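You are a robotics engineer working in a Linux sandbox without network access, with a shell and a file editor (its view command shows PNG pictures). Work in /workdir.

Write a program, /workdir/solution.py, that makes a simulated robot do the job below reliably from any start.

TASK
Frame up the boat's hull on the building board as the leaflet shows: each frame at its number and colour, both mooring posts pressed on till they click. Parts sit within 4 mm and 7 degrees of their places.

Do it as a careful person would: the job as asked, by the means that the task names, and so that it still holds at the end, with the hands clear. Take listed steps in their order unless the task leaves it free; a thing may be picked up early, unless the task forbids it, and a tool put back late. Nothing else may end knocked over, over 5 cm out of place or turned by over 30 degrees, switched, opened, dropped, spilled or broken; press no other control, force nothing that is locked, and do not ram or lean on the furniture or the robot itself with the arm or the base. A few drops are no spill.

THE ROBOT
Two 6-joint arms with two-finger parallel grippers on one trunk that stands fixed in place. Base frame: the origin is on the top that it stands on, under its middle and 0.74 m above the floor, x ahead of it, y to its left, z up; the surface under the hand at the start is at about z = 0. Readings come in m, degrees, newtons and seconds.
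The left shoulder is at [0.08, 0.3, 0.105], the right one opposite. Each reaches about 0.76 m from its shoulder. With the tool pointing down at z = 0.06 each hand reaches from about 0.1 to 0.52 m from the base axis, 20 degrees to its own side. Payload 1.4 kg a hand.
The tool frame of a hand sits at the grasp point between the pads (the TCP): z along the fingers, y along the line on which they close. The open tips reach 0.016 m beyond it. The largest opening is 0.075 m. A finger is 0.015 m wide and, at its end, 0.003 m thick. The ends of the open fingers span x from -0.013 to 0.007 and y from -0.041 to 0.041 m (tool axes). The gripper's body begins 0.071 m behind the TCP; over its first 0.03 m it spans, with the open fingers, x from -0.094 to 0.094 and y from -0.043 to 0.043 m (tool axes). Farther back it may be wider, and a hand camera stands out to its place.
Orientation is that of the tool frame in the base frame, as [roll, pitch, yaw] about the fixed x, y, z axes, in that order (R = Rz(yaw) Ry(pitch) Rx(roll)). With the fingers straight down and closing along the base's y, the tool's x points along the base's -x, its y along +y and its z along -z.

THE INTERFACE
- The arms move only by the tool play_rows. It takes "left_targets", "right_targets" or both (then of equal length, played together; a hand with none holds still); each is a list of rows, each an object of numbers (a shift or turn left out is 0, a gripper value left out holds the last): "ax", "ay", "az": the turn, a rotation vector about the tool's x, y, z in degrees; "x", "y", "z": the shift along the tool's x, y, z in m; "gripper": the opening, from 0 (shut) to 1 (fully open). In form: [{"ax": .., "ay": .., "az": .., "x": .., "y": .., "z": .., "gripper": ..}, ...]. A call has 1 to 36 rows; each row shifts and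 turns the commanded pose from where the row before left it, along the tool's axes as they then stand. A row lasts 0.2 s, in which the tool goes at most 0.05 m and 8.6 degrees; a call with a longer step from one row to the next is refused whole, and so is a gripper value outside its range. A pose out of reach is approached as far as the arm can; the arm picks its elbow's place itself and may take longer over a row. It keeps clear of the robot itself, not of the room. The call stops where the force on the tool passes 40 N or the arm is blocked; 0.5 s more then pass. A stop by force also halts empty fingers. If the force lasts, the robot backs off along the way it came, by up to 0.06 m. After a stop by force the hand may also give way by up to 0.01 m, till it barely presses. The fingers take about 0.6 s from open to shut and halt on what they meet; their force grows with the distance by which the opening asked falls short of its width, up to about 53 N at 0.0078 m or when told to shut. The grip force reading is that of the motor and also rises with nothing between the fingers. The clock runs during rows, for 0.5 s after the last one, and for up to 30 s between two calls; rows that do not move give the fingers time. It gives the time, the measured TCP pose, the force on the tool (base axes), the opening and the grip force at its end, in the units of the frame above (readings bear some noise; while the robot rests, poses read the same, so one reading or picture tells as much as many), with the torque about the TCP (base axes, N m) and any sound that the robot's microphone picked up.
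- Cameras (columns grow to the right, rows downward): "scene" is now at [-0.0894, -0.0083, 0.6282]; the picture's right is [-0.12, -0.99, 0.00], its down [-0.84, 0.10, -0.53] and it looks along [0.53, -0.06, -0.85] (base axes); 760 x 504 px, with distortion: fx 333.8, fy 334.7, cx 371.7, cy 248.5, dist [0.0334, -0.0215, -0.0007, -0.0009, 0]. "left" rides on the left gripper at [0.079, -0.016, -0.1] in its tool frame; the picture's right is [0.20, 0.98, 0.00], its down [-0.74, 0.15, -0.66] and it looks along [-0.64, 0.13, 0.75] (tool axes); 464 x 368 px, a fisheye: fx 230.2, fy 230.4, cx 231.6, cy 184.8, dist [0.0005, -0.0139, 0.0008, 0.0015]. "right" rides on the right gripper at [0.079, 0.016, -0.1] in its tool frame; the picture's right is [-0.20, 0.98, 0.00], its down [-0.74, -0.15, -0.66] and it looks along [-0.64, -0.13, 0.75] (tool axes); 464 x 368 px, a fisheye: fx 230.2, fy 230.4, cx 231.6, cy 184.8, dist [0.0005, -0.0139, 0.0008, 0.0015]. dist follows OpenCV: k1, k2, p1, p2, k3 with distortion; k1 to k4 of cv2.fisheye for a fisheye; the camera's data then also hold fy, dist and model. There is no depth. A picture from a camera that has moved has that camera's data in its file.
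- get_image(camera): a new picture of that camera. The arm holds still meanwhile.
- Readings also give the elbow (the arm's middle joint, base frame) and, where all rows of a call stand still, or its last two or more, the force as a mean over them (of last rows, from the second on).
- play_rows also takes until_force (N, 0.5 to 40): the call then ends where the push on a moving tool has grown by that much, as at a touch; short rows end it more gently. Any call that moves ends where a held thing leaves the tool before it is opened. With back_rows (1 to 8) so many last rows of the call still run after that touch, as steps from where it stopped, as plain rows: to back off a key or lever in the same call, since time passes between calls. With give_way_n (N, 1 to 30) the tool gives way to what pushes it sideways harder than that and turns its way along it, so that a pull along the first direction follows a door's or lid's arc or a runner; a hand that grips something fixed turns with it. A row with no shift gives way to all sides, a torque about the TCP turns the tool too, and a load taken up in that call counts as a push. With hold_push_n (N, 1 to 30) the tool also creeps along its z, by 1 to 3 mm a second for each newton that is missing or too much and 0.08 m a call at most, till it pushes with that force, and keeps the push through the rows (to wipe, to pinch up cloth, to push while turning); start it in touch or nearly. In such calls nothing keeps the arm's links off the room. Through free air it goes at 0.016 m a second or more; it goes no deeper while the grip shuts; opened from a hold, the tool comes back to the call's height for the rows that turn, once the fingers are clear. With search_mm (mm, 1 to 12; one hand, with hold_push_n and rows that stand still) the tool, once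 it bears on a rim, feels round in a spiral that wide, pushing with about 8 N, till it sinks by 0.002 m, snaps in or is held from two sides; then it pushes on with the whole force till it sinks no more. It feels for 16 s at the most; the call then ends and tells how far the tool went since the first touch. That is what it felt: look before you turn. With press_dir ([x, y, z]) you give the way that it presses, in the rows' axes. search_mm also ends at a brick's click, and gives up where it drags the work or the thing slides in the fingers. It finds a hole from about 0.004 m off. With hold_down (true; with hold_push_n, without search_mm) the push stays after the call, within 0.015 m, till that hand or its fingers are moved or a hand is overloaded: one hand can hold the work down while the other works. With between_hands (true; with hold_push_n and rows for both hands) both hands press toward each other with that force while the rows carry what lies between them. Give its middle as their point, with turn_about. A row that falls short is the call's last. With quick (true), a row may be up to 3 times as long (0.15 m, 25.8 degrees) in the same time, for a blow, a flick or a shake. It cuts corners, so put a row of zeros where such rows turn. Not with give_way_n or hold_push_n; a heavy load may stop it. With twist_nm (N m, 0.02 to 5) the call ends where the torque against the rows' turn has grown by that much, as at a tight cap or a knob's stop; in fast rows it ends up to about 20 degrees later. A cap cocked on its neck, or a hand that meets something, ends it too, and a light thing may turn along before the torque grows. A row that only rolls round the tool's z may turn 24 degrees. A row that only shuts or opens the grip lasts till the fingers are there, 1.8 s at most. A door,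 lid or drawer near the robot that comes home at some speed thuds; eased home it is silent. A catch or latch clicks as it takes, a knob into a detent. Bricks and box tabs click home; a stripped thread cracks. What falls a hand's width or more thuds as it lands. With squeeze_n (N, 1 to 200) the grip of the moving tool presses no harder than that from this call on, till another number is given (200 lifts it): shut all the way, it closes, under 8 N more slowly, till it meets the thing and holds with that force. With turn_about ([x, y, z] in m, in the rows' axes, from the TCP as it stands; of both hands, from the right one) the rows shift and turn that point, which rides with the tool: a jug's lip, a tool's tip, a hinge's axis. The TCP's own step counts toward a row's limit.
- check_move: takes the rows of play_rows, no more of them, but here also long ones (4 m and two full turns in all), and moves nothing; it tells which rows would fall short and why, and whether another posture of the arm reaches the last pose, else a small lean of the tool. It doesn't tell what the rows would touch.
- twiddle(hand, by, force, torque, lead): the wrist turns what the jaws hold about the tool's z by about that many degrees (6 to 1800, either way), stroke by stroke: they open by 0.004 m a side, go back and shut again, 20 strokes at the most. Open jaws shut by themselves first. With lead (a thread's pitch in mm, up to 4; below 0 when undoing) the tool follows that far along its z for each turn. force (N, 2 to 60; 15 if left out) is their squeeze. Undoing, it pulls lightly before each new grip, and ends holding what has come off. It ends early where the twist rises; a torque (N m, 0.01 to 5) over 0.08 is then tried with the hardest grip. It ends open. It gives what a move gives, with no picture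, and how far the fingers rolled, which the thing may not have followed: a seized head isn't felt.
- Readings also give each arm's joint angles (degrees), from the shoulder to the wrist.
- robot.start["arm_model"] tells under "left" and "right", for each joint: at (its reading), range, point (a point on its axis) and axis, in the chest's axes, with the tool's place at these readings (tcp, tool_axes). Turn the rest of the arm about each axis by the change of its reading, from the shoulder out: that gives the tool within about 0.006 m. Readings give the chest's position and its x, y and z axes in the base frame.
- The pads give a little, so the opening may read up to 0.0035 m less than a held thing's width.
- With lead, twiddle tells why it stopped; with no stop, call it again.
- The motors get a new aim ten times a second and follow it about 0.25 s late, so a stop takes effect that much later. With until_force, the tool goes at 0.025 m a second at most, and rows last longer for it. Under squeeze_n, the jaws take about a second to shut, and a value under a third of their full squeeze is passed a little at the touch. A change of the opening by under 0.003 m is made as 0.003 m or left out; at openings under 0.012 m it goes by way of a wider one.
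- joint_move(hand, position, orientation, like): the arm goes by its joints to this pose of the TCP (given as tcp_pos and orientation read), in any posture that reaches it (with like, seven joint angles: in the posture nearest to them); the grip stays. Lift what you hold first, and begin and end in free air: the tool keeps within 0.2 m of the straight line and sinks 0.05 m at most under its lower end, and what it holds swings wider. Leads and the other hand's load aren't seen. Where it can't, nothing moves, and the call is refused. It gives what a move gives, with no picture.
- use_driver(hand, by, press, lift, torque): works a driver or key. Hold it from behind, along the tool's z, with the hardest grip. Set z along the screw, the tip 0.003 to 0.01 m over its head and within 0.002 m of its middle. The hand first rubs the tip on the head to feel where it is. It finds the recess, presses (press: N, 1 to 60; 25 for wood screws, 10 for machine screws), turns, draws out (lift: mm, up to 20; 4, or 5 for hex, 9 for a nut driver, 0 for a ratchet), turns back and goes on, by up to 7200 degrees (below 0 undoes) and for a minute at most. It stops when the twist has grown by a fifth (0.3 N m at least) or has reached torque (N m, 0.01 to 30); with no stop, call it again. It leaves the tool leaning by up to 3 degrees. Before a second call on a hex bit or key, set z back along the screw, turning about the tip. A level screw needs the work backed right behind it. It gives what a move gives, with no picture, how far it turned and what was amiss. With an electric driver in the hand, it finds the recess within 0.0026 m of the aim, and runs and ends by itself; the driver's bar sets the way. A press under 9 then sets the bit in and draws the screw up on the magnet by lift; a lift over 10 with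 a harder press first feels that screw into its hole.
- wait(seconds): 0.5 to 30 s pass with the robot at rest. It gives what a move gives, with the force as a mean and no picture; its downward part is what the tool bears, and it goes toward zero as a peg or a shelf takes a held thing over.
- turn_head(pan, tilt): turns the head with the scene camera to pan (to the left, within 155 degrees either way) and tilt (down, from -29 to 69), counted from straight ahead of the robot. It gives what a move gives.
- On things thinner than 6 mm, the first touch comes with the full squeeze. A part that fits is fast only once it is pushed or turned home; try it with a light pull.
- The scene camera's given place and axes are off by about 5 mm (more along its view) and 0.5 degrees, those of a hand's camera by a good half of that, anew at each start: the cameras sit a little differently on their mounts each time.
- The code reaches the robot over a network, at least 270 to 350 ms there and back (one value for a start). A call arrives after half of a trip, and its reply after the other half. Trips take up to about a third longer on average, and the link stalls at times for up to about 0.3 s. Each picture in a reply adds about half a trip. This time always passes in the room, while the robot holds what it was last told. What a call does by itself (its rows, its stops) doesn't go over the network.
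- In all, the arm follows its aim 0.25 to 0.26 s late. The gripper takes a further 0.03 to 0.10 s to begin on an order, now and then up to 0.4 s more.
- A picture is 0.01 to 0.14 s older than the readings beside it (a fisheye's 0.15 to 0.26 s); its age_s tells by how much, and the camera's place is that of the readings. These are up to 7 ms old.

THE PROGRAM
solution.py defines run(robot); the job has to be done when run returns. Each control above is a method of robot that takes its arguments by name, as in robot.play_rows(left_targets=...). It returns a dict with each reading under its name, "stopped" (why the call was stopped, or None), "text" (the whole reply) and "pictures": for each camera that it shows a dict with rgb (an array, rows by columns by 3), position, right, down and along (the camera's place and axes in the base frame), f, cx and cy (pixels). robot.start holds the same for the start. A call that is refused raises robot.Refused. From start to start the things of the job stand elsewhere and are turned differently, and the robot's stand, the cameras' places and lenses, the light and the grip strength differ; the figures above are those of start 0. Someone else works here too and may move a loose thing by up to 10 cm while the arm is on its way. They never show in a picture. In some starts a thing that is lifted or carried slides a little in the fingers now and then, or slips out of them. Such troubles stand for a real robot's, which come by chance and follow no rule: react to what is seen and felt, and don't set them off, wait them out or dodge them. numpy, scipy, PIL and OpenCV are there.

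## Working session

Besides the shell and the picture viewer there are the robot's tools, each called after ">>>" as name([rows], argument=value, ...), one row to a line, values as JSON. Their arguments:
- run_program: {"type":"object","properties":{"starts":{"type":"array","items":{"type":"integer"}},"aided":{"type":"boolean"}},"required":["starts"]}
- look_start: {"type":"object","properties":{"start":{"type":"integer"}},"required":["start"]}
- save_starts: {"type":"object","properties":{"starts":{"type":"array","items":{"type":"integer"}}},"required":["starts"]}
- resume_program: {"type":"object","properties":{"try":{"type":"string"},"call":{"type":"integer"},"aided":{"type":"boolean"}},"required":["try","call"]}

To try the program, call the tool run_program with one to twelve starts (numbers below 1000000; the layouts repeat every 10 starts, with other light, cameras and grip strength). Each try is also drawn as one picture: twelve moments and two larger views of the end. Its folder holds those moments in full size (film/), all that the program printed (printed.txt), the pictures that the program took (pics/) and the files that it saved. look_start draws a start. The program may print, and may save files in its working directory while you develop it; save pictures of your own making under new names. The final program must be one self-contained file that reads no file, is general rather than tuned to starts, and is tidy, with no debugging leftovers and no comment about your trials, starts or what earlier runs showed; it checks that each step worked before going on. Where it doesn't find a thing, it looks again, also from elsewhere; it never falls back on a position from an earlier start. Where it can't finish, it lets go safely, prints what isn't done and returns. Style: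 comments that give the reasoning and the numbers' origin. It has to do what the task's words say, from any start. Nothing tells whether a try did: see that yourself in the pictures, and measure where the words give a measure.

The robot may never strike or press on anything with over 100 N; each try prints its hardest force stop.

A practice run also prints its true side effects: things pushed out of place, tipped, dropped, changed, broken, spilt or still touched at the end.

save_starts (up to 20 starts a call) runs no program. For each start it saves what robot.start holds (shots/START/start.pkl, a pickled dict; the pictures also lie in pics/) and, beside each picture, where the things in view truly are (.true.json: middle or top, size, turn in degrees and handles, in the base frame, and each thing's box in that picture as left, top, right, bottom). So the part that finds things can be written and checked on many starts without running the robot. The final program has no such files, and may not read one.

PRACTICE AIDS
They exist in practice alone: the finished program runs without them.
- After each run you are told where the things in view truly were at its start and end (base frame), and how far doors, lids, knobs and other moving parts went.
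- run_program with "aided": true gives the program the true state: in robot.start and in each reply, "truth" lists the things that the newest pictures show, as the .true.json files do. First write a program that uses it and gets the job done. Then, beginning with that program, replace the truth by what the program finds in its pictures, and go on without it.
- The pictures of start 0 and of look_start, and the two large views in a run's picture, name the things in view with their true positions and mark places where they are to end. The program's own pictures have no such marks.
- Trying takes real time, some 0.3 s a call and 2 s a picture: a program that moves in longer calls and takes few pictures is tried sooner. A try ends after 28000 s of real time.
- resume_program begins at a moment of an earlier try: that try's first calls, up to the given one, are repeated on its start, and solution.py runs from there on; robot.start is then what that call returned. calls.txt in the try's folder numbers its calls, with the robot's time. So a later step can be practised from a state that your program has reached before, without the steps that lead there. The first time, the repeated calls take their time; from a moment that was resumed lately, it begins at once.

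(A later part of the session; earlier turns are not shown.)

View /workdir/runs/002_start8/pics/000_scene.png

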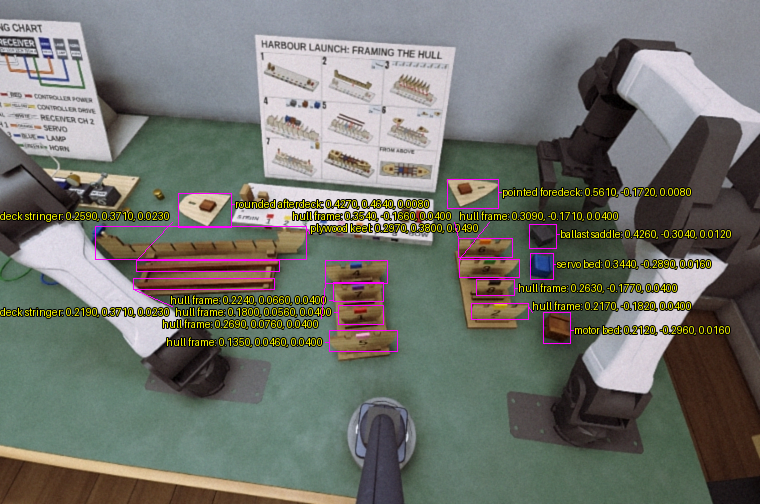

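```bash
cd /workdir; mkdir -p dev; cat > dev/xlib.py <<'EOF'
import numpy as np, pickle, time, os
from scipy.spatial.transform import Rotation as Rot
LOG=[]
def Rof(rpy): return Rot.from_euler('xyz',rpy,degrees=True).as_matrix()
def down(head,pitch=0,roll=0):
    # head: heading (deg) of the way the camera looks; pitch>0 tilts the fingers forward
    R=np.array([[-1,0,0],[0,1,0],[0,0,-1.]])
    return Rot.from_euler('z',head,degrees=True).as_matrix()@Rot.from_euler('y',-pitch,degrees=True).as_matrix()@Rot.from_euler('x',roll,degrees=True).as_matrix()@R
class X:
    def __init__(s,robot):
        s.r=robot; s.last=robot.start; s.n=0
        s.cmd={h:s.pose(h) for h in('left','right')}
    def pose(s,h): return np.array(s.last[h+'_tcp_pos']),Rof(s.last[h+'_orientation'])
    def rows(s,p0,R0,p,R,step=0.04,astep=8,grip=None):
        rv=Rot.from_matrix(R0.T@R).as_rotvec(degrees=True)
        n=int(max(1,np.ceil(np.linalg.norm(p-p0)/step),np.ceil(np.linalg.norm(rv)/astep)))
        rows=[];Rc=R0
        for i in range(n):
            d=Rc.T@(p-p0)/n
            row=dict(x=d[0],y=d[1],z=d[2],ax=rv[0]/n,ay=rv[1]/n,az=rv[2]/n)
            if grip is not None: row['gripper']=grip
            rows.append({k:float(v) for k,v in row.items()}); Rc=Rc@Rot.from_rotvec(rv/n,degrees=True).as_matrix()
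        return rows
    def go(s,h,p,R,base='meas',grip=None,step=0.04,**kw):
        p=np.array(p,float)
        p0,R0=s.pose(h) if base=='meas' else s.cmd[h]
        rows=s.rows(p0,R0,p,R,grip=grip,step=step)
        t=time.time()
        s.last=s.r.play_rows(**{h+'_targets':rows},**kw)
        s.cmd[h]=(p,R)
        q,Q=s.pose(h)
        print('go',h,np.round(p,4),'err mm',np.round((q-p)*1e3,1),'deg',np.round(Rot.from_matrix(Q@R.T).as_rotvec(degrees=True),1),'stop',s.last['stopped'],'t',s.last['time'],'F',s.last[h+'_force'],'pics',list(s.last.get('pictures',{})),'real %.1f'%(time.time()-t))
        return s.last
    def pic(s,cam,tag=''):
        t=time.time()
        r=s.r.get_image(camera=cam)
        LOG.append(dict(tag=tag,cam=cam,pic=r['pictures'][cam],read={k:v for k,v in s.last.items() if k!='pictures'},truth=r.get('truth')))
        print('pic',len(LOG)-1,cam,tag,'real %.1f'%(time.time()-t))
        return r
    def save(s,name='log.pkl'):
        pickle.dump(LOG,open(name,'wb'))
EOF
cat > dev/e1.py <<'EOF'
def run(robot):
    print(os.getcwd(), os.listdir('.'), os.cpu_count())
    print([a for a in dir(robot) if not a.startswith('_')])
    x=X(robot)
    p,R=x.pose('right')
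    r=robot.play_rows(right_targets=[{}]); print(r['text']); print(r.keys()); x.last=r
    for i in range(3):
        x.last=robot.play_rows(right_targets=[{'z':-0.02}]); print(x.pose('right')[0])
    for i in range(6):
        x.last=robot.play_rows(right_targets=[{'x':-0.001}]); print(x.pose('right')[0],x.last['right_orientation'])
    for i in range(6):
        x.last=robot.play_rows(right_targets=[{'y':0.001}]); print(x.pose('right')[0],x.last['right_orientation'])
    for i in range(3):
        x.last=robot.play_rows(right_targets=[{}]); print(x.pose('right')[0])
    r=x.pic('right'); print(r['text']); print(r.keys())
    r=robot.check_move(right_targets=[{'x':-0.5}]); print(r)
    x.go('right',[0.45,-0.1,0.2],down(10))
    x.pic('right')
    x.go('right',[0.50,-0.0,0.2],down(10,30))
    x.pic('right')
    x.pic('scene')
    x.go('right',[0.56,-0.0,0.2],down(5,40))
    x.pic('right')
    x.go('right',[0.58,-0.08,0.15],down(0,40))
    x.pic('right')
    x.go('right',[0.58,0.06,0.15],down(0,40))
    x.pic('right')
    x.save()
EOF
cat dev/xlib.py dev/e1.py > solution.py
```

```text
(no output)
```

>>> run_program(starts=[4], aided=true)

```text
start 4: the program ran to its end; ended at 31 s after 32 calls; force stops 0; side effects: none; picture: runs/003_start4/film.png
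truly, at the start (base frame, m): plywood keel middle [0.274, 0.208, 0.049], turned -90.0 degrees; hull frame middle [0.182, -0.176, 0.04], turned -96.0 degrees; hull frame middle [0.228, -0.181, 0.04], turned -96.0 degrees; hull frame middle [0.274, -0.186, 0.04], turned -96.0 degrees; hull frame middle [0.32, -0.191, 0.04], turned -96.0 degrees; hull frame middle [0.278, -0.333, 0.04], turned -87.0 degrees; hull frame middle [0.324, -0.331, 0.04], turned -87.0 degrees; hull frame middle [0.369, -0.329, 0.04], turned -87.0 degrees; hull frame middle [0.415, -0.326, 0.04], turned -87.0 degrees; motor bed middle [0.3, -0.508, 0.016], turned -77.0 degrees; servo bed middle [0.356, -0.45, 0.016], turned -111.0 degrees; ballast saddle middle [0.515, -0.454, 0.012], turned -84.0 degrees; deck stringer middle [0.195, 0.211, 0.023], turned -90.0 degrees; deck stringer middle [0.235, 0.205, 0.023], turned -90.0 degrees; pointed foredeck middle [0.614, -0.318, 0.008], turned -91.0 degrees; rounded afterdeck middle [0.493, 0.331, 0.008], turned -125.0 degrees
truly, at the end (base frame, m): plywood keel middle [0.274, 0.208, 0.049], turned -90.0 degrees; hull frame middle [0.182, -0.176, 0.04], turned -96.0 degrees; hull frame middle [0.228, -0.181, 0.04], turned -96.0 degrees; hull frame middle [0.274, -0.186, 0.04], turned -96.0 degrees; hull frame middle [0.32, -0.191, 0.04], turned -96.0 degrees; hull frame middle [0.278, -0.333, 0.04], turned -87.0 degrees; hull frame middle [0.324, -0.331, 0.04], turned -87.0 degrees; hull frame middle [0.369, -0.329, 0.04], turned -87.0 degrees; hull frame middle [0.415, -0.326, 0.04], turned -87.0 degrees; motor bed middle [0.3, -0.508, 0.016], turned -77.0 degrees; servo bed middle [0.356, -0.45, 0.016], turned -111.0 degrees; ballast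 saddle middle [0.515, -0.454, 0.012], turned -84.0 degrees; deck stringer middle [0.195, 0.211, 0.023], turned -90.0 degrees; deck stringer middle [0.235, 0.205, 0.023], turned -90.0 degrees; pointed foredeck middle [0.614, -0.318, 0.008], turned -91.0 degrees; rounded afterdeck middle [0.493, 0.331, 0.008], turned -125.0 degrees
 'hull frame', 'centre': [0.32, -0.191, 0.04], 'size': [0.114, 0.004, 0.06], 'yaw': -96.0, 'tilt': 0, 'foot_top_z': [0.01, 0.07]}, {'name': 'hull frame', 'centre': [0.278, -0.333, 0.04], 'size': [0.094, 0.004, 0.06], 'yaw': -87.0, 'tilt': 0, 'foot_top_z': [0.01, 0.07]}, {'name': 'hull frame', 'centre': [0.324, -0.331, 0.04], 'size': [0.066, 0.004, 0.06], 'yaw': -87.0, 'tilt': 0, 'foot_top_z': [0.01, 0.07]}, {'name': 'hull frame', 'centre': [0.369, -0.329, 0.04], 'size': [0.106, 0.004, 0.06], 'yaw': -87.0, 'tilt': 0, 'foot_top_z': [0.01, 0.07]}, {'name': 'hull frame', 'centre': [0.415, -0.326, 0.04], 'size': [0.1, 0.004, 0.06], 'yaw': -87.0, 'tilt': 0, 'foot_top_z': [0.01, 0.07]}, {'name': 'motor bed', 'centre': [0.3, -0.508, 0.016], 'size': [0.033, 0.036, 0.032], 'yaw': -77.0, 'tilt': 0, 'foot_top_z': [0.0, 0.032]}, {'name': 'servo bed', 'centre': [0.356, -0.45, 0.016], 'size': [0.033, 0.036, 0.031], 'yaw': -111.0, 'tilt': 0, 'foot_top_z': [0.0, 0.031]}, {'name': 'ballast saddle', 'centre': [0.515, -0.454, 0.012], 'size': [0.033, 0.036, 0.024], 'yaw': -84.0, 'tilt': 0, 'foot_top_z': [0.0, 0.024]}, {'name': 'deck stringer', 'centre': [0.195, 0.211, 0.023], 'size': [0.274, 0.008, 0.01], 'yaw': -90.0, 'tilt': 0, 'foot_top_z': [0.018, 0.028]}, {'name': 'deck stringer', 'centre': [0.235, 0.205, 0.023], 'size': [0.274, 0.008, 0.01], 'yaw': -90.0, 'tilt': 0, 'foot_top_z': [0.018, 0.028]}, {'name': 'pointed foredeck', 'centre': [0.614, -0.318, 0.008],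 'size': [0.115, 0.09, 0.016], 'yaw': -91.0, 'tilt': 0, 'foot_top_z': [0.0, 0.016]}, {'name': 'rounded afterdeck', 'centre': [0.493, 0.331, 0.008], 'size': [0.098, 0.098, 0.016], 'yaw': -125.0, 'tilt': 0, 'foot_top_z': [0.0, 0.016]}], 'pictures': {}}
go right [ 0.45 -0.1   0.2 ] err mm [ -45.8 -191.3  -45.2] deg [ 0.6 -1.  -9.2] stop None t 21.8 F [2.7, -0.1, 0.1] pics [] real 1.0
pic 1 right  real 0.9
go right [ 0.5 -0.   0.2] err mm [-21.1 -65.   -9.6] deg [ 0.5  5.2 -1.3] stop None t 24.5 F [-0.8, -0.9, 0.8] pics [] real 1.6
pic 2 right  real 0.9
pic 3 scene  real 1.2
go right [ 0.56 -0.    0.2 ] err mm [-73.1 -59.5 -11.6] deg [-0.6 13.6  3.2] stop None t 26.6 F [-0.4, 0.3, -0.2] pics [] real 1.1
pic 4 right  real 0.9
go right [ 0.58 -0.08  0.15] err mm [-8.3 -4.5 -5.2] deg [-0.8  2.5 -0.3] stop None t 28.6 F [1.5, -0.3, 0.6] pics [] real 1.2
pic 5 right  real 0.9
go right [0.58 0.06 0.15] err mm [   6.1 -113.6    5.3] deg [ 0.7 -1.7  0.3] stop None t 30.1 F [-0.1, -0.4, 0.6] pics [] real 1.0
pic 6 right  real 0.9
```

```bash
cd /workdir; ls -R runs/003_start4 | head -60; cut -c1-400 runs/003_start4/printed.txt; cat runs/003_start4/calls.txt | cut -c1-200
```

```text
runs/003_start4:
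calls.txt
film
film.png
log.pkl
pics
printed.txt
solution.py

runs/003_start4/film:
00_0s.png
01_5s.png
02_5s.png
03_10s.png
04_16s.png
05_16s.png
06_21s.png
07_21s.png
08_25s.png
09_30s.png
10_30s.png
11_31s.png

runs/003_start4/pics:
000_left.json
000_left.png
000_right.json
000_right.png
000_scene.json
000_scene.png
023_right.json
023_right.png
027_right.json
027_right.png
029_right.json
029_right.png
030_scene.json
030_scene.png
032_right.json
032_right.png
034_right.json
034_right.png
036_right.json
036_right.png
/workdir/runs/003_start4 ['.link', 'solution.py', 'printed.txt', 'pics'] 2
['Refused', 'start']
time: 0.9
left_tcp_pos: [0.3997, 0.2963, 0.1302]
left_orientation: [-179.5, 0.4, -179.7]
left_force: [-0.5, -0.4, 0.1]
left_mean force: [-0.23, 0.0, -0.23]
left_wrist_torque: [0.02, 0.04, 0.03]
left_width: 0.0749
left_gripper_force: 0.1
left_joint angles: [0.3, 24.9, 0.0, 72.9, 81.8, 89.6, 0.6]
left_elbow: [0.191, 0.2988, 0.3451]
right_tcp_pos: [0.3997, -0.2974, 0.1308]
right_orientation: [179.5, 0.5, -179.7]
right_force: [-0.9, -0.7, 0.5]
right_mean force: [0.06, 0.17, 0.1]
right_wrist_torque: [-0.04, 0.02, 0.02]
right_width: 0.0749
right_gripper_force: 0.2
right_joint angles: [0.2, 24.8, 0.0, 72.9, 81.8, 89.5, -0.1]
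right_elbow: [0.1911, -0.2991, 0.3449]
right joints allow a turn about the tool's z of: [120.0, -120.0]
chest position: [0.0001, -0.0001, 0.1049]
chest axes: [[1.0, 0.0, 0.0], [0.0, 1.0, 0.0], [0.0, 0.0, 1.0]]
head pan, tilt: [-5.9, 47.9]
dict_keys(['stopped', 'text', 'time', 'left_tcp_pos', 'left_orientation', 'left_force', 'left_mean force', 'left_wrist_torque', 'left_width', 'left_gripper_force', 'left_joint angles', 'left_elbow', 'right_tcp_pos', 'right_orientation', 'right_force', 'right_mean force', 'right_wrist_torque', 'right_width', 'right_gripper_force', 'right_joint angles', 'right_elbow', "right joints allow a turn abou
[ 0.4051 -0.2972  0.1513]
[ 0.4009 -0.297   0.155 ]
[ 0.4003 -0.297   0.1554]
[ 0.4004 -0.297   0.1555] [179.5, 0.9, -179.6]
[ 0.4012 -0.2968  0.1557] [179.5, 1.0, -179.6]
[ 0.4019 -0.2967  0.1561] [179.5, 1.1, -179.6]
[ 0.4037 -0.2971  0.1556] [179.5, 1.2, -179.6]
[ 0.4047 -0.2971  0.1561] [179.5, 1.3, -179.6]
[ 0.4054 -0.2969  0.1556] [179.5, 1.3, -179.6]
[ 0.4048 -0.2962  0.1551] [179.5, 1.1, -179.5]
[ 0.4048 -0.2957  0.1551] [179.5, 1.1, -179.4]
[ 0.4049 -0.2944  0.1549] [179.5, 1.1, -179.3]
[ 0.4048 -0.2933  0.1551] [179.5, 1.1, -179.2]
[ 0.4047 -0.292   0.1549] [179.5, 1.1, -179.2]
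[ 0.4046 -0.2916  0.1548] [179.5, 1.1, -179.2]
[ 0.4046 -0.2916  0.1548]
[ 0.4045 -0.2915  0.1547]
[ 0.4045 -0.2915  0.1547]
pic 0 right  real 1.0
taken
dict_keys(['stopped', 'text', 'taken', 'truth', 'pictures'])
{'stopped': None, 'text': 'right hand would fall short: row 1 (row 1: joint 4 at its end (1 is at the shoulder); short by 0.5 m and 0.0 degrees; no clear posture reaches the last pose from here)', 'right hand would fall short': 'row 1 (row 1: joint 4 at its end (1 is at the shoulder); short by 0.5 m and 0.0 degrees; no clear posture reaches the last pose from here)', 'truth': [{'name': 'plywood ke
go right [ 0.45 -0.1   0.2 ] err mm [ -45.8 -191.3  -45.2] deg [ 0.6 -1.  -9.2] stop None t 21.8 F [2.7, -0.1, 0.1] pics [] real 1.0
pic 1 right  real 0.9
go right [ 0.5 -0.   0.2] err mm [-21.1 -65.   -9.6] deg [ 0.5  5.2 -1.3] stop None t 24.5 F [-0.8, -0.9, 0.8] pics [] real 1.6
pic 2 right  real 0.9
pic 3 scene  real 1.2
go right [ 0.56 -0.    0.2 ] err mm [-73.1 -59.5 -11.6] deg [-0.6 13.6  3.2] stop None t 26.6 F [-0.4, 0.3, -0.2] pics [] real 1.1
pic 4 right  real 0.9
go right [ 0.58 -0.08  0.15] err mm [-8.3 -4.5 -5.2] deg [-0.8  2.5 -0.3] stop None t 28.6 F [1.5, -0.3, 0.6] pics [] real 1.2
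pic 5 right  real 0.9
go right [0.58 0.06 0.15] err mm [   6.1 -113.6    5.3] deg [ 0.7 -1.7  0.3] stop None t 30.1 F [-0.1, -0.4, 0.6] pics [] real 1.0
pic 6 right  real 0.9
1 0.9 s play_rows
2 2.0 s play_rows
3 3.0 s play_rows
4 4.1 s play_rows
5 5.1 s play_rows
6 6.2 s play_rows
7 7.2 s play_rows
8 8.3 s play_rows
9 9.3 s play_rows
10 10.4 s play_rows
11 11.4 s play_rows
12 12.5 s play_rows
13 13.6 s play_rows
14 14.6 s play_rows
15 15.7 s play_rows
16 16.7 s play_rows
17 17.8 s play_rows
18 18.8 s play_rows
19 19.8 s play_rows
20 20.2 s get_image
21 20.7 s check_move
22 21.8 s play_rows
23 22.1 s get_image
24 24.5 s play_rows
25 24.9 s get_image
26 25.4 s get_image
27 26.6 s play_rows
28 27.0 s get_image
29 28.6 s play_rows
30 28.9 s get_image
31 30.1 s play_rows
32 30.5 s get_image
```

```bash
cd /workdir; cat > dev/mont.py <<'EOF'
import sys,cv2,numpy as np
def mont(ims,cols,out,scale=1):
    ims=[cv2.imread(i) if isinstance(i,str) else i for i in ims]
    ims=[cv2.resize(i,None,fx=scale,fy=scale,interpolation=cv2.INTER_CUBIC) if scale!=1 else i for i in ims]
    h=max(i.shape[0] for i in ims);w=max(i.shape[1] for i in ims)
    rows=-(-len(ims)//cols)
    M=np.zeros((rows*h,cols*w,3),np.uint8)
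    for k,i in enumerate(ims):
        M[k//cols*h:k//cols*h+i.shape[0],k%cols*w:k%cols*w+i.shape[1]]=i
    cv2.imwrite(out,M)
if __name__=='__main__':
    mont(sys.argv[4:],int(sys.argv[1]),sys.argv[3],float(sys.argv[2]))
EOF
cd runs/003_start4/pics; python3 /workdir/dev/mont.py 2 1.7 /workdir/tmp/a.png 029_right.png 032_right.png 034_right.png 036_right.png
```

```text
(no output)
```

View /workdir/tmp/a.png

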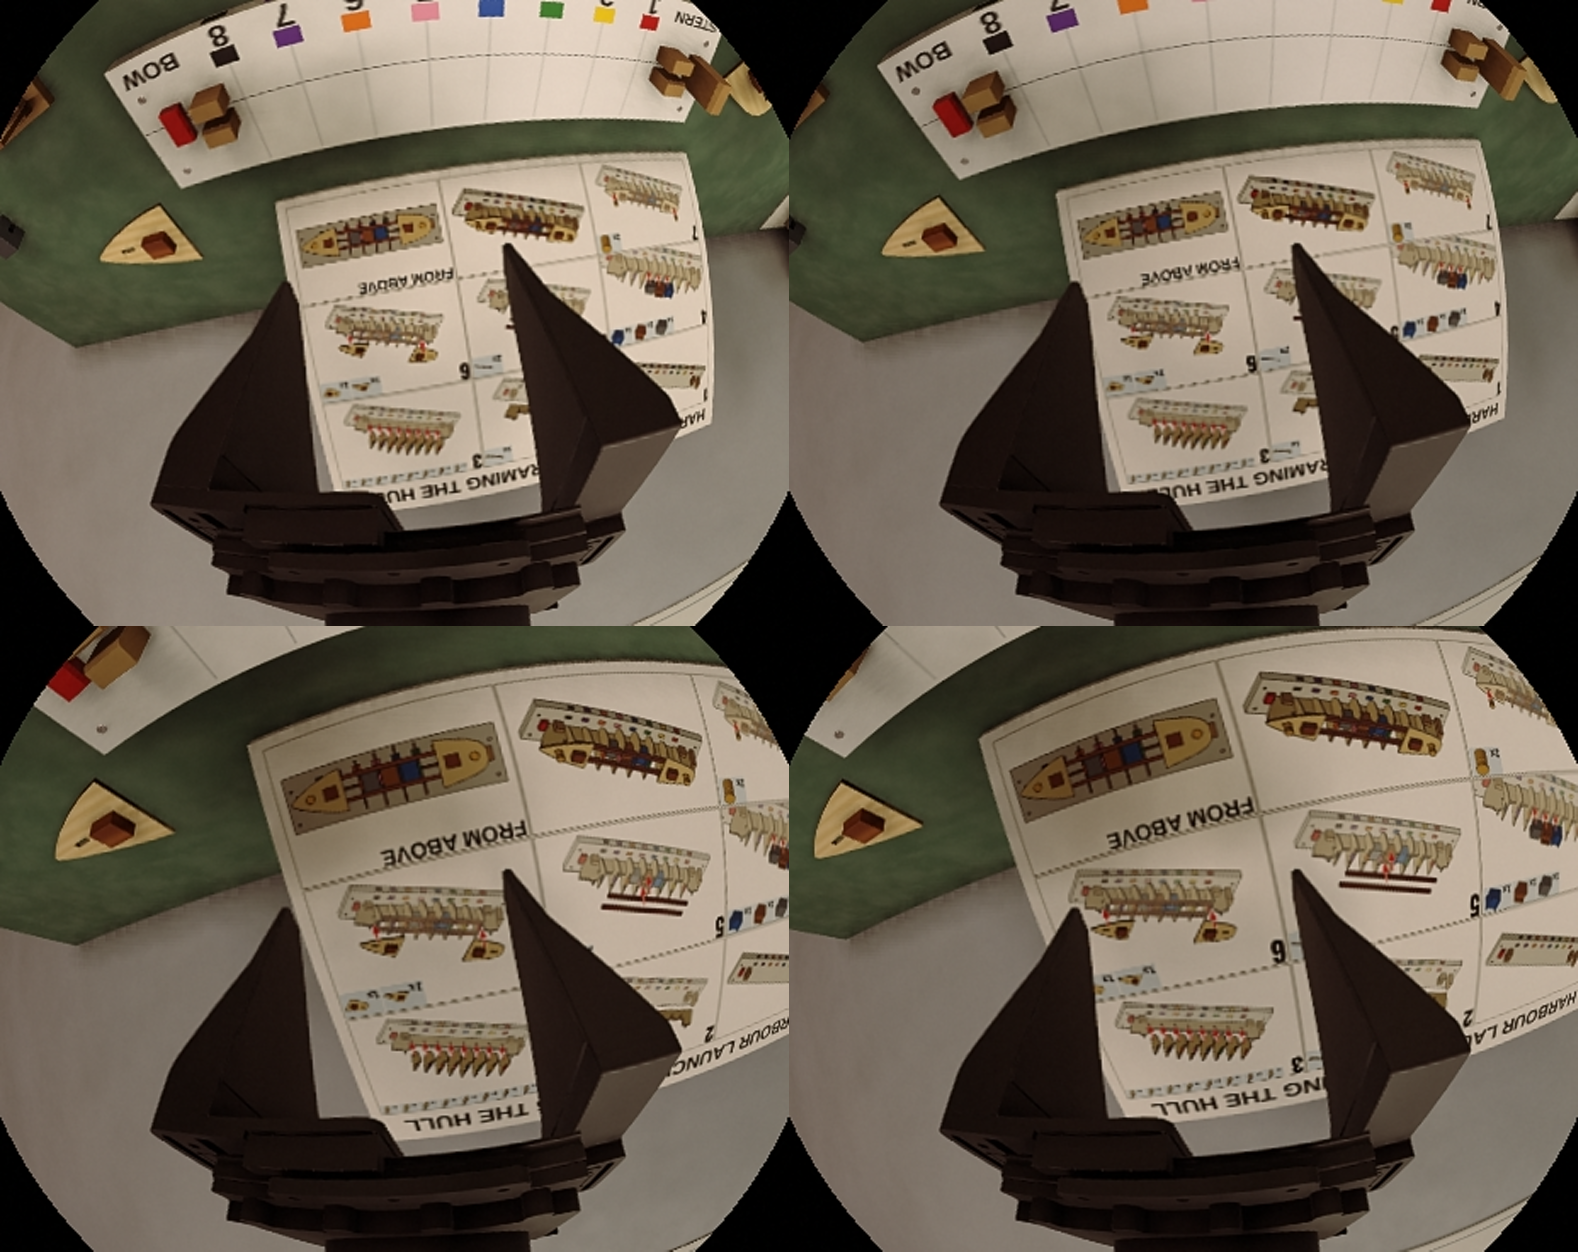

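```bash
cd /workdir; cat > dev/k0.py <<'EOF'
import pickle,numpy as np
from scipy.spatial.transform import Rotation as Rot
np.set_printoptions(precision=4,suppress=True,linewidth=150)
for s in [0,1,6,8]:
  d=pickle.load(open(f'shots/{s}/start.pkl','rb'))
  for h in ['left','right']:
    m=d['arm_model'][h]
    P=np.array(m['point']);A=np.array(m['axis']);q=np.array(m['at']);t=np.array(m['tcp']);T=np.array(m['tool_axes']).T
    # undo to reference q0
    q0=np.array([0,0,0,90,90,90,0.])
    for j in range(7):
        if j==2: continue
        R=Rot.from_rotvec(A[j]/np.linalg.norm(A[j])*(q0[j]-q[j]),degrees=True).as_matrix()
        P[j+1:]=(P[j+1:]-P[j])@R.T+P[j];A[j+1:]=A[j+1:]@R.T;t=R@(t-P[j])+P[j];T=R@T
    print(s,h,P.ravel(),A.ravel().round(3),t,T.ravel().round(3))
    p=d['pictures'][h]; R=Rot.from_euler('xyz',d[h+'_orientation'],degrees=True).as_matrix()
    print('   cam',R.T@(p['position']-d[h+'_tcp_pos']),R.T@p['right'],R.T@p['down'],R.T@p['along'],p['f'],p['fy'],p['cx'],p['cy'],p['dist'])
  p=d['pictures']['scene']; print(p['position'],p['f'],p['cx'],p['cy'],p['rgb'].shape,d['head pan, tilt'],d['chest position'])
EOF
python3 dev/k0.py
```

```text
0 left [ 0.06    0.3    -0.0409  0.08    0.3     0.      0.08    0.3     0.      0.08    0.3     0.264   0.325   0.3     0.3241  0.3646  0.3     0.2501
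  0.325   0.3     0.2148] [ 0.  0. -1. -0.  1.  0.  0.  0.  0. -0.  1.  0. -0.  1.  0.  1.  0.  0. -0.  0.  1.] [0.281  0.3    0.0837] [-1. -0.  0.  0.  1. -0. -0. -0. -1.]
   cam [ 0.0792 -0.0166 -0.0997] [0.2018 0.9795 0.0001] [-0.7378  0.1522 -0.6576] [-0.6441  0.1326  0.7534] 230.2 230.4 231.6 184.8 [ 0.0005 -0.0139  0.0008  0.0015]
0 right [ 0.06   -0.3    -0.0409  0.08   -0.3     0.      0.08   -0.3     0.      0.0799 -0.3     0.2641  0.325  -0.3     0.3241  0.3645 -0.3     0.25
  0.325  -0.3     0.2148] [ 0.  0.  1.  0.  1.  0.  0.  0.  0.  0.  1.  0.  0.  1. -0. -1.  0. -0.  0. -0. -1.] [ 0.2809 -0.3     0.0837] [-1.  0.  0.  0.  1. -0. -0.  0. -1.]
   cam [ 0.0794  0.0166 -0.1004] [-0.205   0.9787 -0.0001] [-0.7374 -0.1546 -0.6574] [-0.6434 -0.1347  0.7536] 230.2 230.4 231.6 184.8 [ 0.0005 -0.0139  0.0008  0.0015]
[-0.0894 -0.0083  0.6282] 333.8 371.7 248.5 (504, 760, 3) [-6.7, 57.8] [-0.0001, -0.0, 0.1049]
1 left [ 0.06    0.3    -0.0409  0.08    0.3     0.      0.08    0.3     0.      0.08    0.2999  0.264   0.325   0.3     0.324   0.3644  0.3     0.2501
  0.325   0.3     0.2147] [ 0.  0. -1.  0.  1.  0.  0.  0.  0.  0.  1. -0.  0.  1. -0.  1. -0. -0. -0.  0.  1.] [0.281  0.3    0.0838] [-1.  0.  0.  0.  1. -0. -0. -0. -1.]
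   cam [ 0.0783 -0.0163 -0.1   ] [ 0.2034  0.9791 -0.0001] [-0.7394  0.1535 -0.6555] [-0.6417  0.1334  0.7553] 230.2 230.4 231.6 184.8 [ 0.0005 -0.0139  0.0008  0.0015]
1 right [ 0.06   -0.3    -0.0409  0.08   -0.3     0.      0.08   -0.3     0.      0.0799 -0.2999  0.264   0.325  -0.3     0.324   0.3645 -0.3     0.25
  0.325  -0.2999  0.2147] [ 0.  0.  1. -0.  1.  0.  0.  0.  0. -0.  1.  0. -0.  1.  0. -1. -0.  0. -0.  0. -1.] [ 0.281  -0.3     0.0837] [-1.  0. -0.  0.  1.  0.  0.  0. -1.]
   cam [ 0.0781  0.0157 -0.1004] [-0.2034  0.979  -0.0012] [-0.7385 -0.1543 -0.6564] [-0.6428 -0.1326  0.7544] 230.2 230.4 231.6 184.8 [ 0.0005 -0.0139  0.0008  0.0015]
[-0.0926 -0.0059  0.6248] 339.7 371.7 248.5 (504, 760, 3) [-5.0, 60.6] [-0.0001, -0.0001, 0.1051]
6 left [ 0.06    0.3    -0.0409  0.08    0.3     0.      0.08    0.3     0.      0.0799  0.2999  0.264   0.325   0.2999  0.3241  0.3645  0.3     0.25
  0.3249  0.2999  0.2148] [ 0.  0. -1. -0.  1.  0.  0.  0.  0. -0.  1. -0. -0.  1. -0.  1.  0.  0. -0.  0.  1.] [0.281  0.3    0.0837] [-1.  0.  0. -0.  1. -0. -0. -0. -1.]
   cam [ 0.0784 -0.0163 -0.0999] [ 0.2034  0.979  -0.0004] [-0.7401  0.1536 -0.6547] [-0.641   0.1335  0.7559] 230.2 230.4 231.6 184.8 [ 0.0005 -0.0139  0.0008  0.0015]
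6 right [ 0.06   -0.3    -0.0409  0.08   -0.3    -0.      0.08   -0.3    -0.      0.08   -0.2999  0.2641  0.325  -0.2999  0.324   0.3645 -0.3     0.2501
  0.325  -0.2999  0.2147] [ 0.  0.  1. -0.  1.  0.  0.  0.  0. -0.  1. -0. -0.  1. -0. -1. -0. -0.  0. -0. -1.] [ 0.281  -0.3     0.0838] [-1. -0.  0. -0.  1. -0. -0. -0. -1.]
   cam [ 0.0784  0.0161 -0.1003] [-0.202   0.9794  0.0007] [-0.7396 -0.152  -0.6557] [-0.6422 -0.1328  0.7551] 230.2 230.4 231.6 184.8 [ 0.0005 -0.0139  0.0008  0.0015]
[-0.0884 -0.0025  0.629 ] 318.8 371.7 248.5 (504, 760, 3) [-2.1, 57.2] [0.0, -0.0002, 0.105]
8 left [ 0.06    0.3    -0.0409  0.08    0.3     0.      0.08    0.3     0.      0.08    0.3     0.2641  0.3249  0.3     0.3241  0.3645  0.3001  0.25
  0.3249  0.3     0.2148] [ 0.  0. -1. -0.  1.  0.  0.  0.  0. -0.  1.  0. -0.  1. -0.  1.  0. -0. -0.  0.  1.] [0.281  0.3001 0.0837] [-1. -0.  0.  0.  1. -0.  0.  0. -1.]
   cam [ 0.0779 -0.0166 -0.0999] [ 0.2031  0.9791 -0.0009] [-0.7394  0.1528 -0.6557] [-0.642   0.1339  0.755 ] 230.2 230.4 231.6 184.8 [ 0.0005 -0.0139  0.0008  0.0015]
8 right [ 0.06   -0.3    -0.0409  0.08   -0.3     0.      0.08   -0.3     0.      0.08   -0.2999  0.2641  0.325  -0.2999  0.324   0.3644 -0.3     0.25
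  0.325  -0.3     0.2147] [ 0.  0.  1.  0.  1.  0.  0.  0.  0.  0.  1.  0.  0.  1.  0. -1.  0.  0. -0. -0. -1.] [ 0.281  -0.3     0.0838] [-1.  0. -0.  0.  1. -0.  0. -0. -1.]
   cam [ 0.079   0.0158 -0.1002] [-0.2029  0.9792  0.0005] [-0.739  -0.1528 -0.6563] [-0.6426 -0.1335  0.7545] 230.2 230.4 231.6 184.8 [ 0.0005 -0.0139  0.0008  0.0015]
[-0.0856  0.0093  0.6328] 356.8 371.7 248.5 (504, 760, 3) [7.2, 54.2] [-0.0002, -0.0, 0.105]
```

```bash
cd /workdir; cat > dev/kin.py <<'EOF'
import numpy as np
from scipy.spatial.transform import Rotation as Rot
def rx(a):
    c,s=np.cos(np.radians(a)),np.sin(np.radians(a)); return np.array([[1,0,0],[0,c,-s],[0,s,c]])
def ry(a):
    c,s=np.cos(np.radians(a)),np.sin(np.radians(a)); return np.array([[c,0,s],[0,1,0],[-s,0,c]])
def rz(a):
    c,s=np.cos(np.radians(a)),np.sin(np.radians(a)); return np.array([[c,-s,0],[s,c,0],[0,0,1]])
DOWN=np.diag([-1.,1,-1])
SIDE={'left':1,'right':-1}
L1=0.264;L2=np.hypot(0.245,0.06);A2=np.degrees(np.arctan2(0.06,0.245));L3=0.074;WT=np.array([0.044,0,0.1663])
# q: pan (left positive), shoulder, elbow, wrist pitch, wrist side, roll
LO=np.array([-148,-88,2,-88,-88,-118.]);HI=np.array([148,118,175,88,88,118.])
def fk(h,q):
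    b=np.array([0.06,0.3*SIDE[h],0.105]);Z=rz(q[0]);up=np.array([0,0,1.])
    p=b+Z@(np.array([0.02,0,0])+ry(q[1])@up*L1+ry(q[1]+q[2]-A2)@up*L2+ry(q[1]+q[2]+q[3])@up*L3)
    R=Z@ry(q[1]+q[2]+q[3]-180)@rx(q[4])@rz(q[5])@DOWN
    return p+R@WT,R
def ik(h,p,R):
    w=np.asarray(p)-R@WT-np.array([0.06,0.3*SIDE[h],0.105])
    q0=np.degrees(np.arctan2(w[1],w[0]))
    M=rz(-q0)@R@DOWN
    q4=np.degrees(np.arcsin(np.clip(-M[1,2],-1,1)));t=np.degrees(np.arctan2(M[0,2],M[2,2]))+180;q5=np.degrees(np.arctan2(M[1,0],M[1,1]))
    r=np.hypot(w[0],w[1])-0.02-L3*np.sin(np.radians(t));z=w[2]-L3*np.cos(np.radians(t))
    c=(r*r+z*z-L1*L1-L2*L2)/(2*L1*L2)
    if abs(c)>1: return None
    e=np.arccos(c)
    q1=np.degrees(np.arctan2(r,z)-np.arctan2(L2*np.sin(e),L1+L2*np.cos(e)));q2=np.degrees(e)+A2
    return np.array([q0,q1,q2,t-q1-q2,q4,q5])
def margin(h,p,R):
    q=ik(h,p,R)
    if q is None: return -99
    return min((q-LO).min(),(HI-q).min(),q[2]-A2-15)
def down(head,pitch=0,roll=0): return rz(head)@ry(-pitch)@rx(roll)@DOWN
if __name__=='__main__':
    import pickle
    np.set_printoptions(precision=1,suppress=True,linewidth=170)
    for s in [0,8]:
        d=pickle.load(open(f'shots/{s}/start.pkl','rb'))
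        for h in SIDE:
            R=Rot.from_euler('xyz',d[h+'_orientation'],degrees=True).as_matrix()
            q=ik(h,d[h+'_tcp_pos'],R);print(q,d[h+'_joint angles'],(fk(h,q)[0]-d[h+'_tcp_pos'])*1e3)
    print('least pitch for margin 3, right arm, heading 0')
    for z in [0.03,0.07,0.09,0.12,0.16,0.2]:
        print('z',z)
        for x in [0.40,0.45,0.5,0.55,0.6]:
            print('  x',x,[next((t for t in range(0,70,2) if margin('right',[x,y,z],down(0,t))>3),None) for y in [-0.4,-0.3,-0.2,-0.1,0,0.1,0.2]])
EOF
python3 dev/kin.py
cat > dev/cam.py <<'EOF'
import numpy as np,cv2
class Cam:
    def __init__(s,pic):
        s.rgb=pic.get('rgb');s.p=np.array(pic['position'],float)
        U,_,V=np.linalg.svd(np.array([pic['right'],pic['down'],pic['along']]).T);s.R=U@V
        s.f=np.array([pic['f'],pic.get('fy',pic['f'])]);s.c=np.array([pic['cx'],pic['cy']]);s.d=np.array(pic['dist'],float);s.fish=pic['model']=='fisheye'
    def px(s,X):
        X=np.asarray(X,float);d=s.d
        if s.fish:
            r=np.hypot(X[...,0],X[...,1])+1e-12;t=np.arctan2(r,X[...,2]);u=t*t
            k=t*(1+u*(d[0]+u*(d[1]+u*(d[2]+u*d[3]))))/r
            return X[...,:2]*k[...,None]*s.f+s.c
        x=X[...,0]/X[...,2];y=X[...,1]/X[...,2];u=x*x+y*y;k=1+u*(d[0]+u*(d[1]+u*d[4]))
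        return np.stack([x*k+2*d[2]*x*y+d[3]*(u+2*x*x),y*k+d[2]*(u+2*y*y)+2*d[3]*x*y],-1)*s.f+s.c
    def proj(s,P): return s.px((np.asarray(P)-s.p)@s.R)
    def rayc(s,uv):
        m=(np.asarray(uv,float)-s.c)/s.f;d=s.d
        if s.fish:
            r=np.linalg.norm(m,axis=-1)+1e-12;t=r.copy()
            for _ in range(8):
                u=t*t;t=r/(1+u*(d[0]+u*(d[1]+u*(d[2]+u*d[3]))))
            return np.concatenate([m*(np.sin(t)/r)[...,None],np.cos(t)[...,None]],-1)
        n=m.copy()
        for _ in range(8):
            X=np.concatenate([n,np.ones(n.shape[:-1]+(1,))],-1);n=n+m-(s.px(X)-s.c)/s.f
        X=np.concatenate([n,np.ones(n.shape[:-1]+(1,))],-1);return X/np.linalg.norm(X,axis=-1,keepdims=True)
    def ray(s,uv): return s.rayc(uv)@s.R.T
    def onz(s,uv,z):
        r=s.ray(uv);return s.p+r*((z-s.p[2])/r[...,2])[...,None]
    def ortho(s,o,u,v,nu,nv,res):
        a,b=np.meshgrid(np.arange(nu),np.arange(nv));P=np.asarray(o)+a[...,None]*res*np.asarray(u)+b[...,None]*res*np.asarray(v)
        m=s.proj(P).astype(np.float32);return cv2.remap(s.rgb,m[...,0],m[...,1],cv2.INTER_CUBIC)
EOF
cat > dev/t1.py <<'EOF'
import sys;sys.path.insert(0,'dev')
from cam import *;from mont import mont;import pickle
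ims=[]
for s in range(10):
    c=Cam(pickle.load(open(f'shots/{s}/start.pkl','rb'))['pictures']['scene'])
    im=c.ortho([0.75,0.65,0.015],[0,-1,0],[-1,0,0],520,300,0.0025)[...,::-1].copy()
    for x in np.arange(0.1,0.71,0.1): cv2.line(im,(0,int((0.75-x)/0.0025)),(520,int((0.75-x)/0.0025)),(0,255,255) if abs(x-.5)<.01 else (90,90,90),1)
    for y in np.arange(-0.6,0.61,0.1): cv2.line(im,(int((0.65-y)/0.0025),0),(int((0.65-y)/0.0025),300),(0,255,255) if abs(y)<.01 else (90,90,90),1)
    cv2.putText(im,str(s),(5,20),0,0.7,(0,0,255),2);ims.append(im)
mont(ims,3,'tmp/a.png')
EOF
python3 dev/t1.py
```

```text
[-0.2 24.9 72.8 81.8 -0.5  0.6] [0.2, 24.9, 0.0, 72.9, 81.8, 89.5, 0.6] [0. 0. 0.]
[-37.4   5.9  97.3  77.4  -0.3  36.9] [-37.4, 5.9, 0.0, 97.2, 77.4, 90.3, -36.9] [ 0. -0. -0.]
[ 62.1  21.3  81.5  77.3   0.4 -61.6] [-62.1, 21.3, 0.0, 81.5, 77.3, 90.4, -61.6] [ 0. -0.  0.]
[ 0.2 25.  72.7 82.1  0.5 -0.6] [0.2, 24.9, 0.0, 72.7, 82.0, 89.5, 0.7] [0. 0. 0.]
least pitch for margin 3, right arm, heading 0
z 0.03
  x 0.4 [0, 0, 0, 0, 0, 20, 54]
  x 0.45 [0, 0, 0, 0, 8, 30, 62]
  x 0.5 [0, 0, 0, 6, 20, 40, None]
  x 0.55 [12, 8, 12, 18, 30, 50, None]
  x 0.6 [22, 20, 22, 30, 42, 60, None]
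z 0.07
  x 0.4 [0, 0, 0, 0, 4, 26, 60]
  x 0.45 [0, 0, 0, 2, 14, 36, 64]
  x 0.5 [4, 2, 4, 10, 24, 44, None]
  x 0.55 [14, 12, 14, 22, 34, 54, None]
  x 0.6 [26, 24, 26, 32, 44, 64, None]
z 0.09
  x 0.4 [0, 0, 0, 0, 8, 28, 62]
  x 0.45 [0, 0, 0, 4, 16, 38, 66]
  x 0.5 [6, 6, 6, 14, 26, 46, None]
  x 0.55 [18, 14, 18, 24, 36, 56, None]
  x 0.6 [28, 26, 28, 34, 46, 66, None]
z 0.12
  x 0.4 [0, 0, 0, 2, 12, 34, 66]
  x 0.45 [4, 2, 4, 10, 20, 42, None]
  x 0.5 [10, 10, 10, 18, 30, 50, None]
  x 0.55 [20, 18, 20, 28, 40, 58, None]
  x 0.6 [32, 30, 32, 38, 50, 68, None]
z 0.16
  x 0.4 [6, 4, 6, 10, 20, 42, None]
  x 0.45 [10, 10, 10, 16, 28, 48, None]
  x 0.5 [16, 16, 16, 24, 36, 56, None]
  x 0.55 [26, 24, 26, 34, 46, 64, None]
  x 0.6 [36, 34, 36, 44, 54, None, None]
z 0.2
  x 0.4 [14, 12, 14, 18, 28, 50, None]
  x 0.45 [18, 16, 18, 24, 36, 56, None]
  x 0.5 [24, 22, 24, 30, 44, 62, None]
  x 0.55 [32, 30, 32, 40, 52, 68, None]
  x 0.6 [42, 40, 42, 48, 60, None, None]
```

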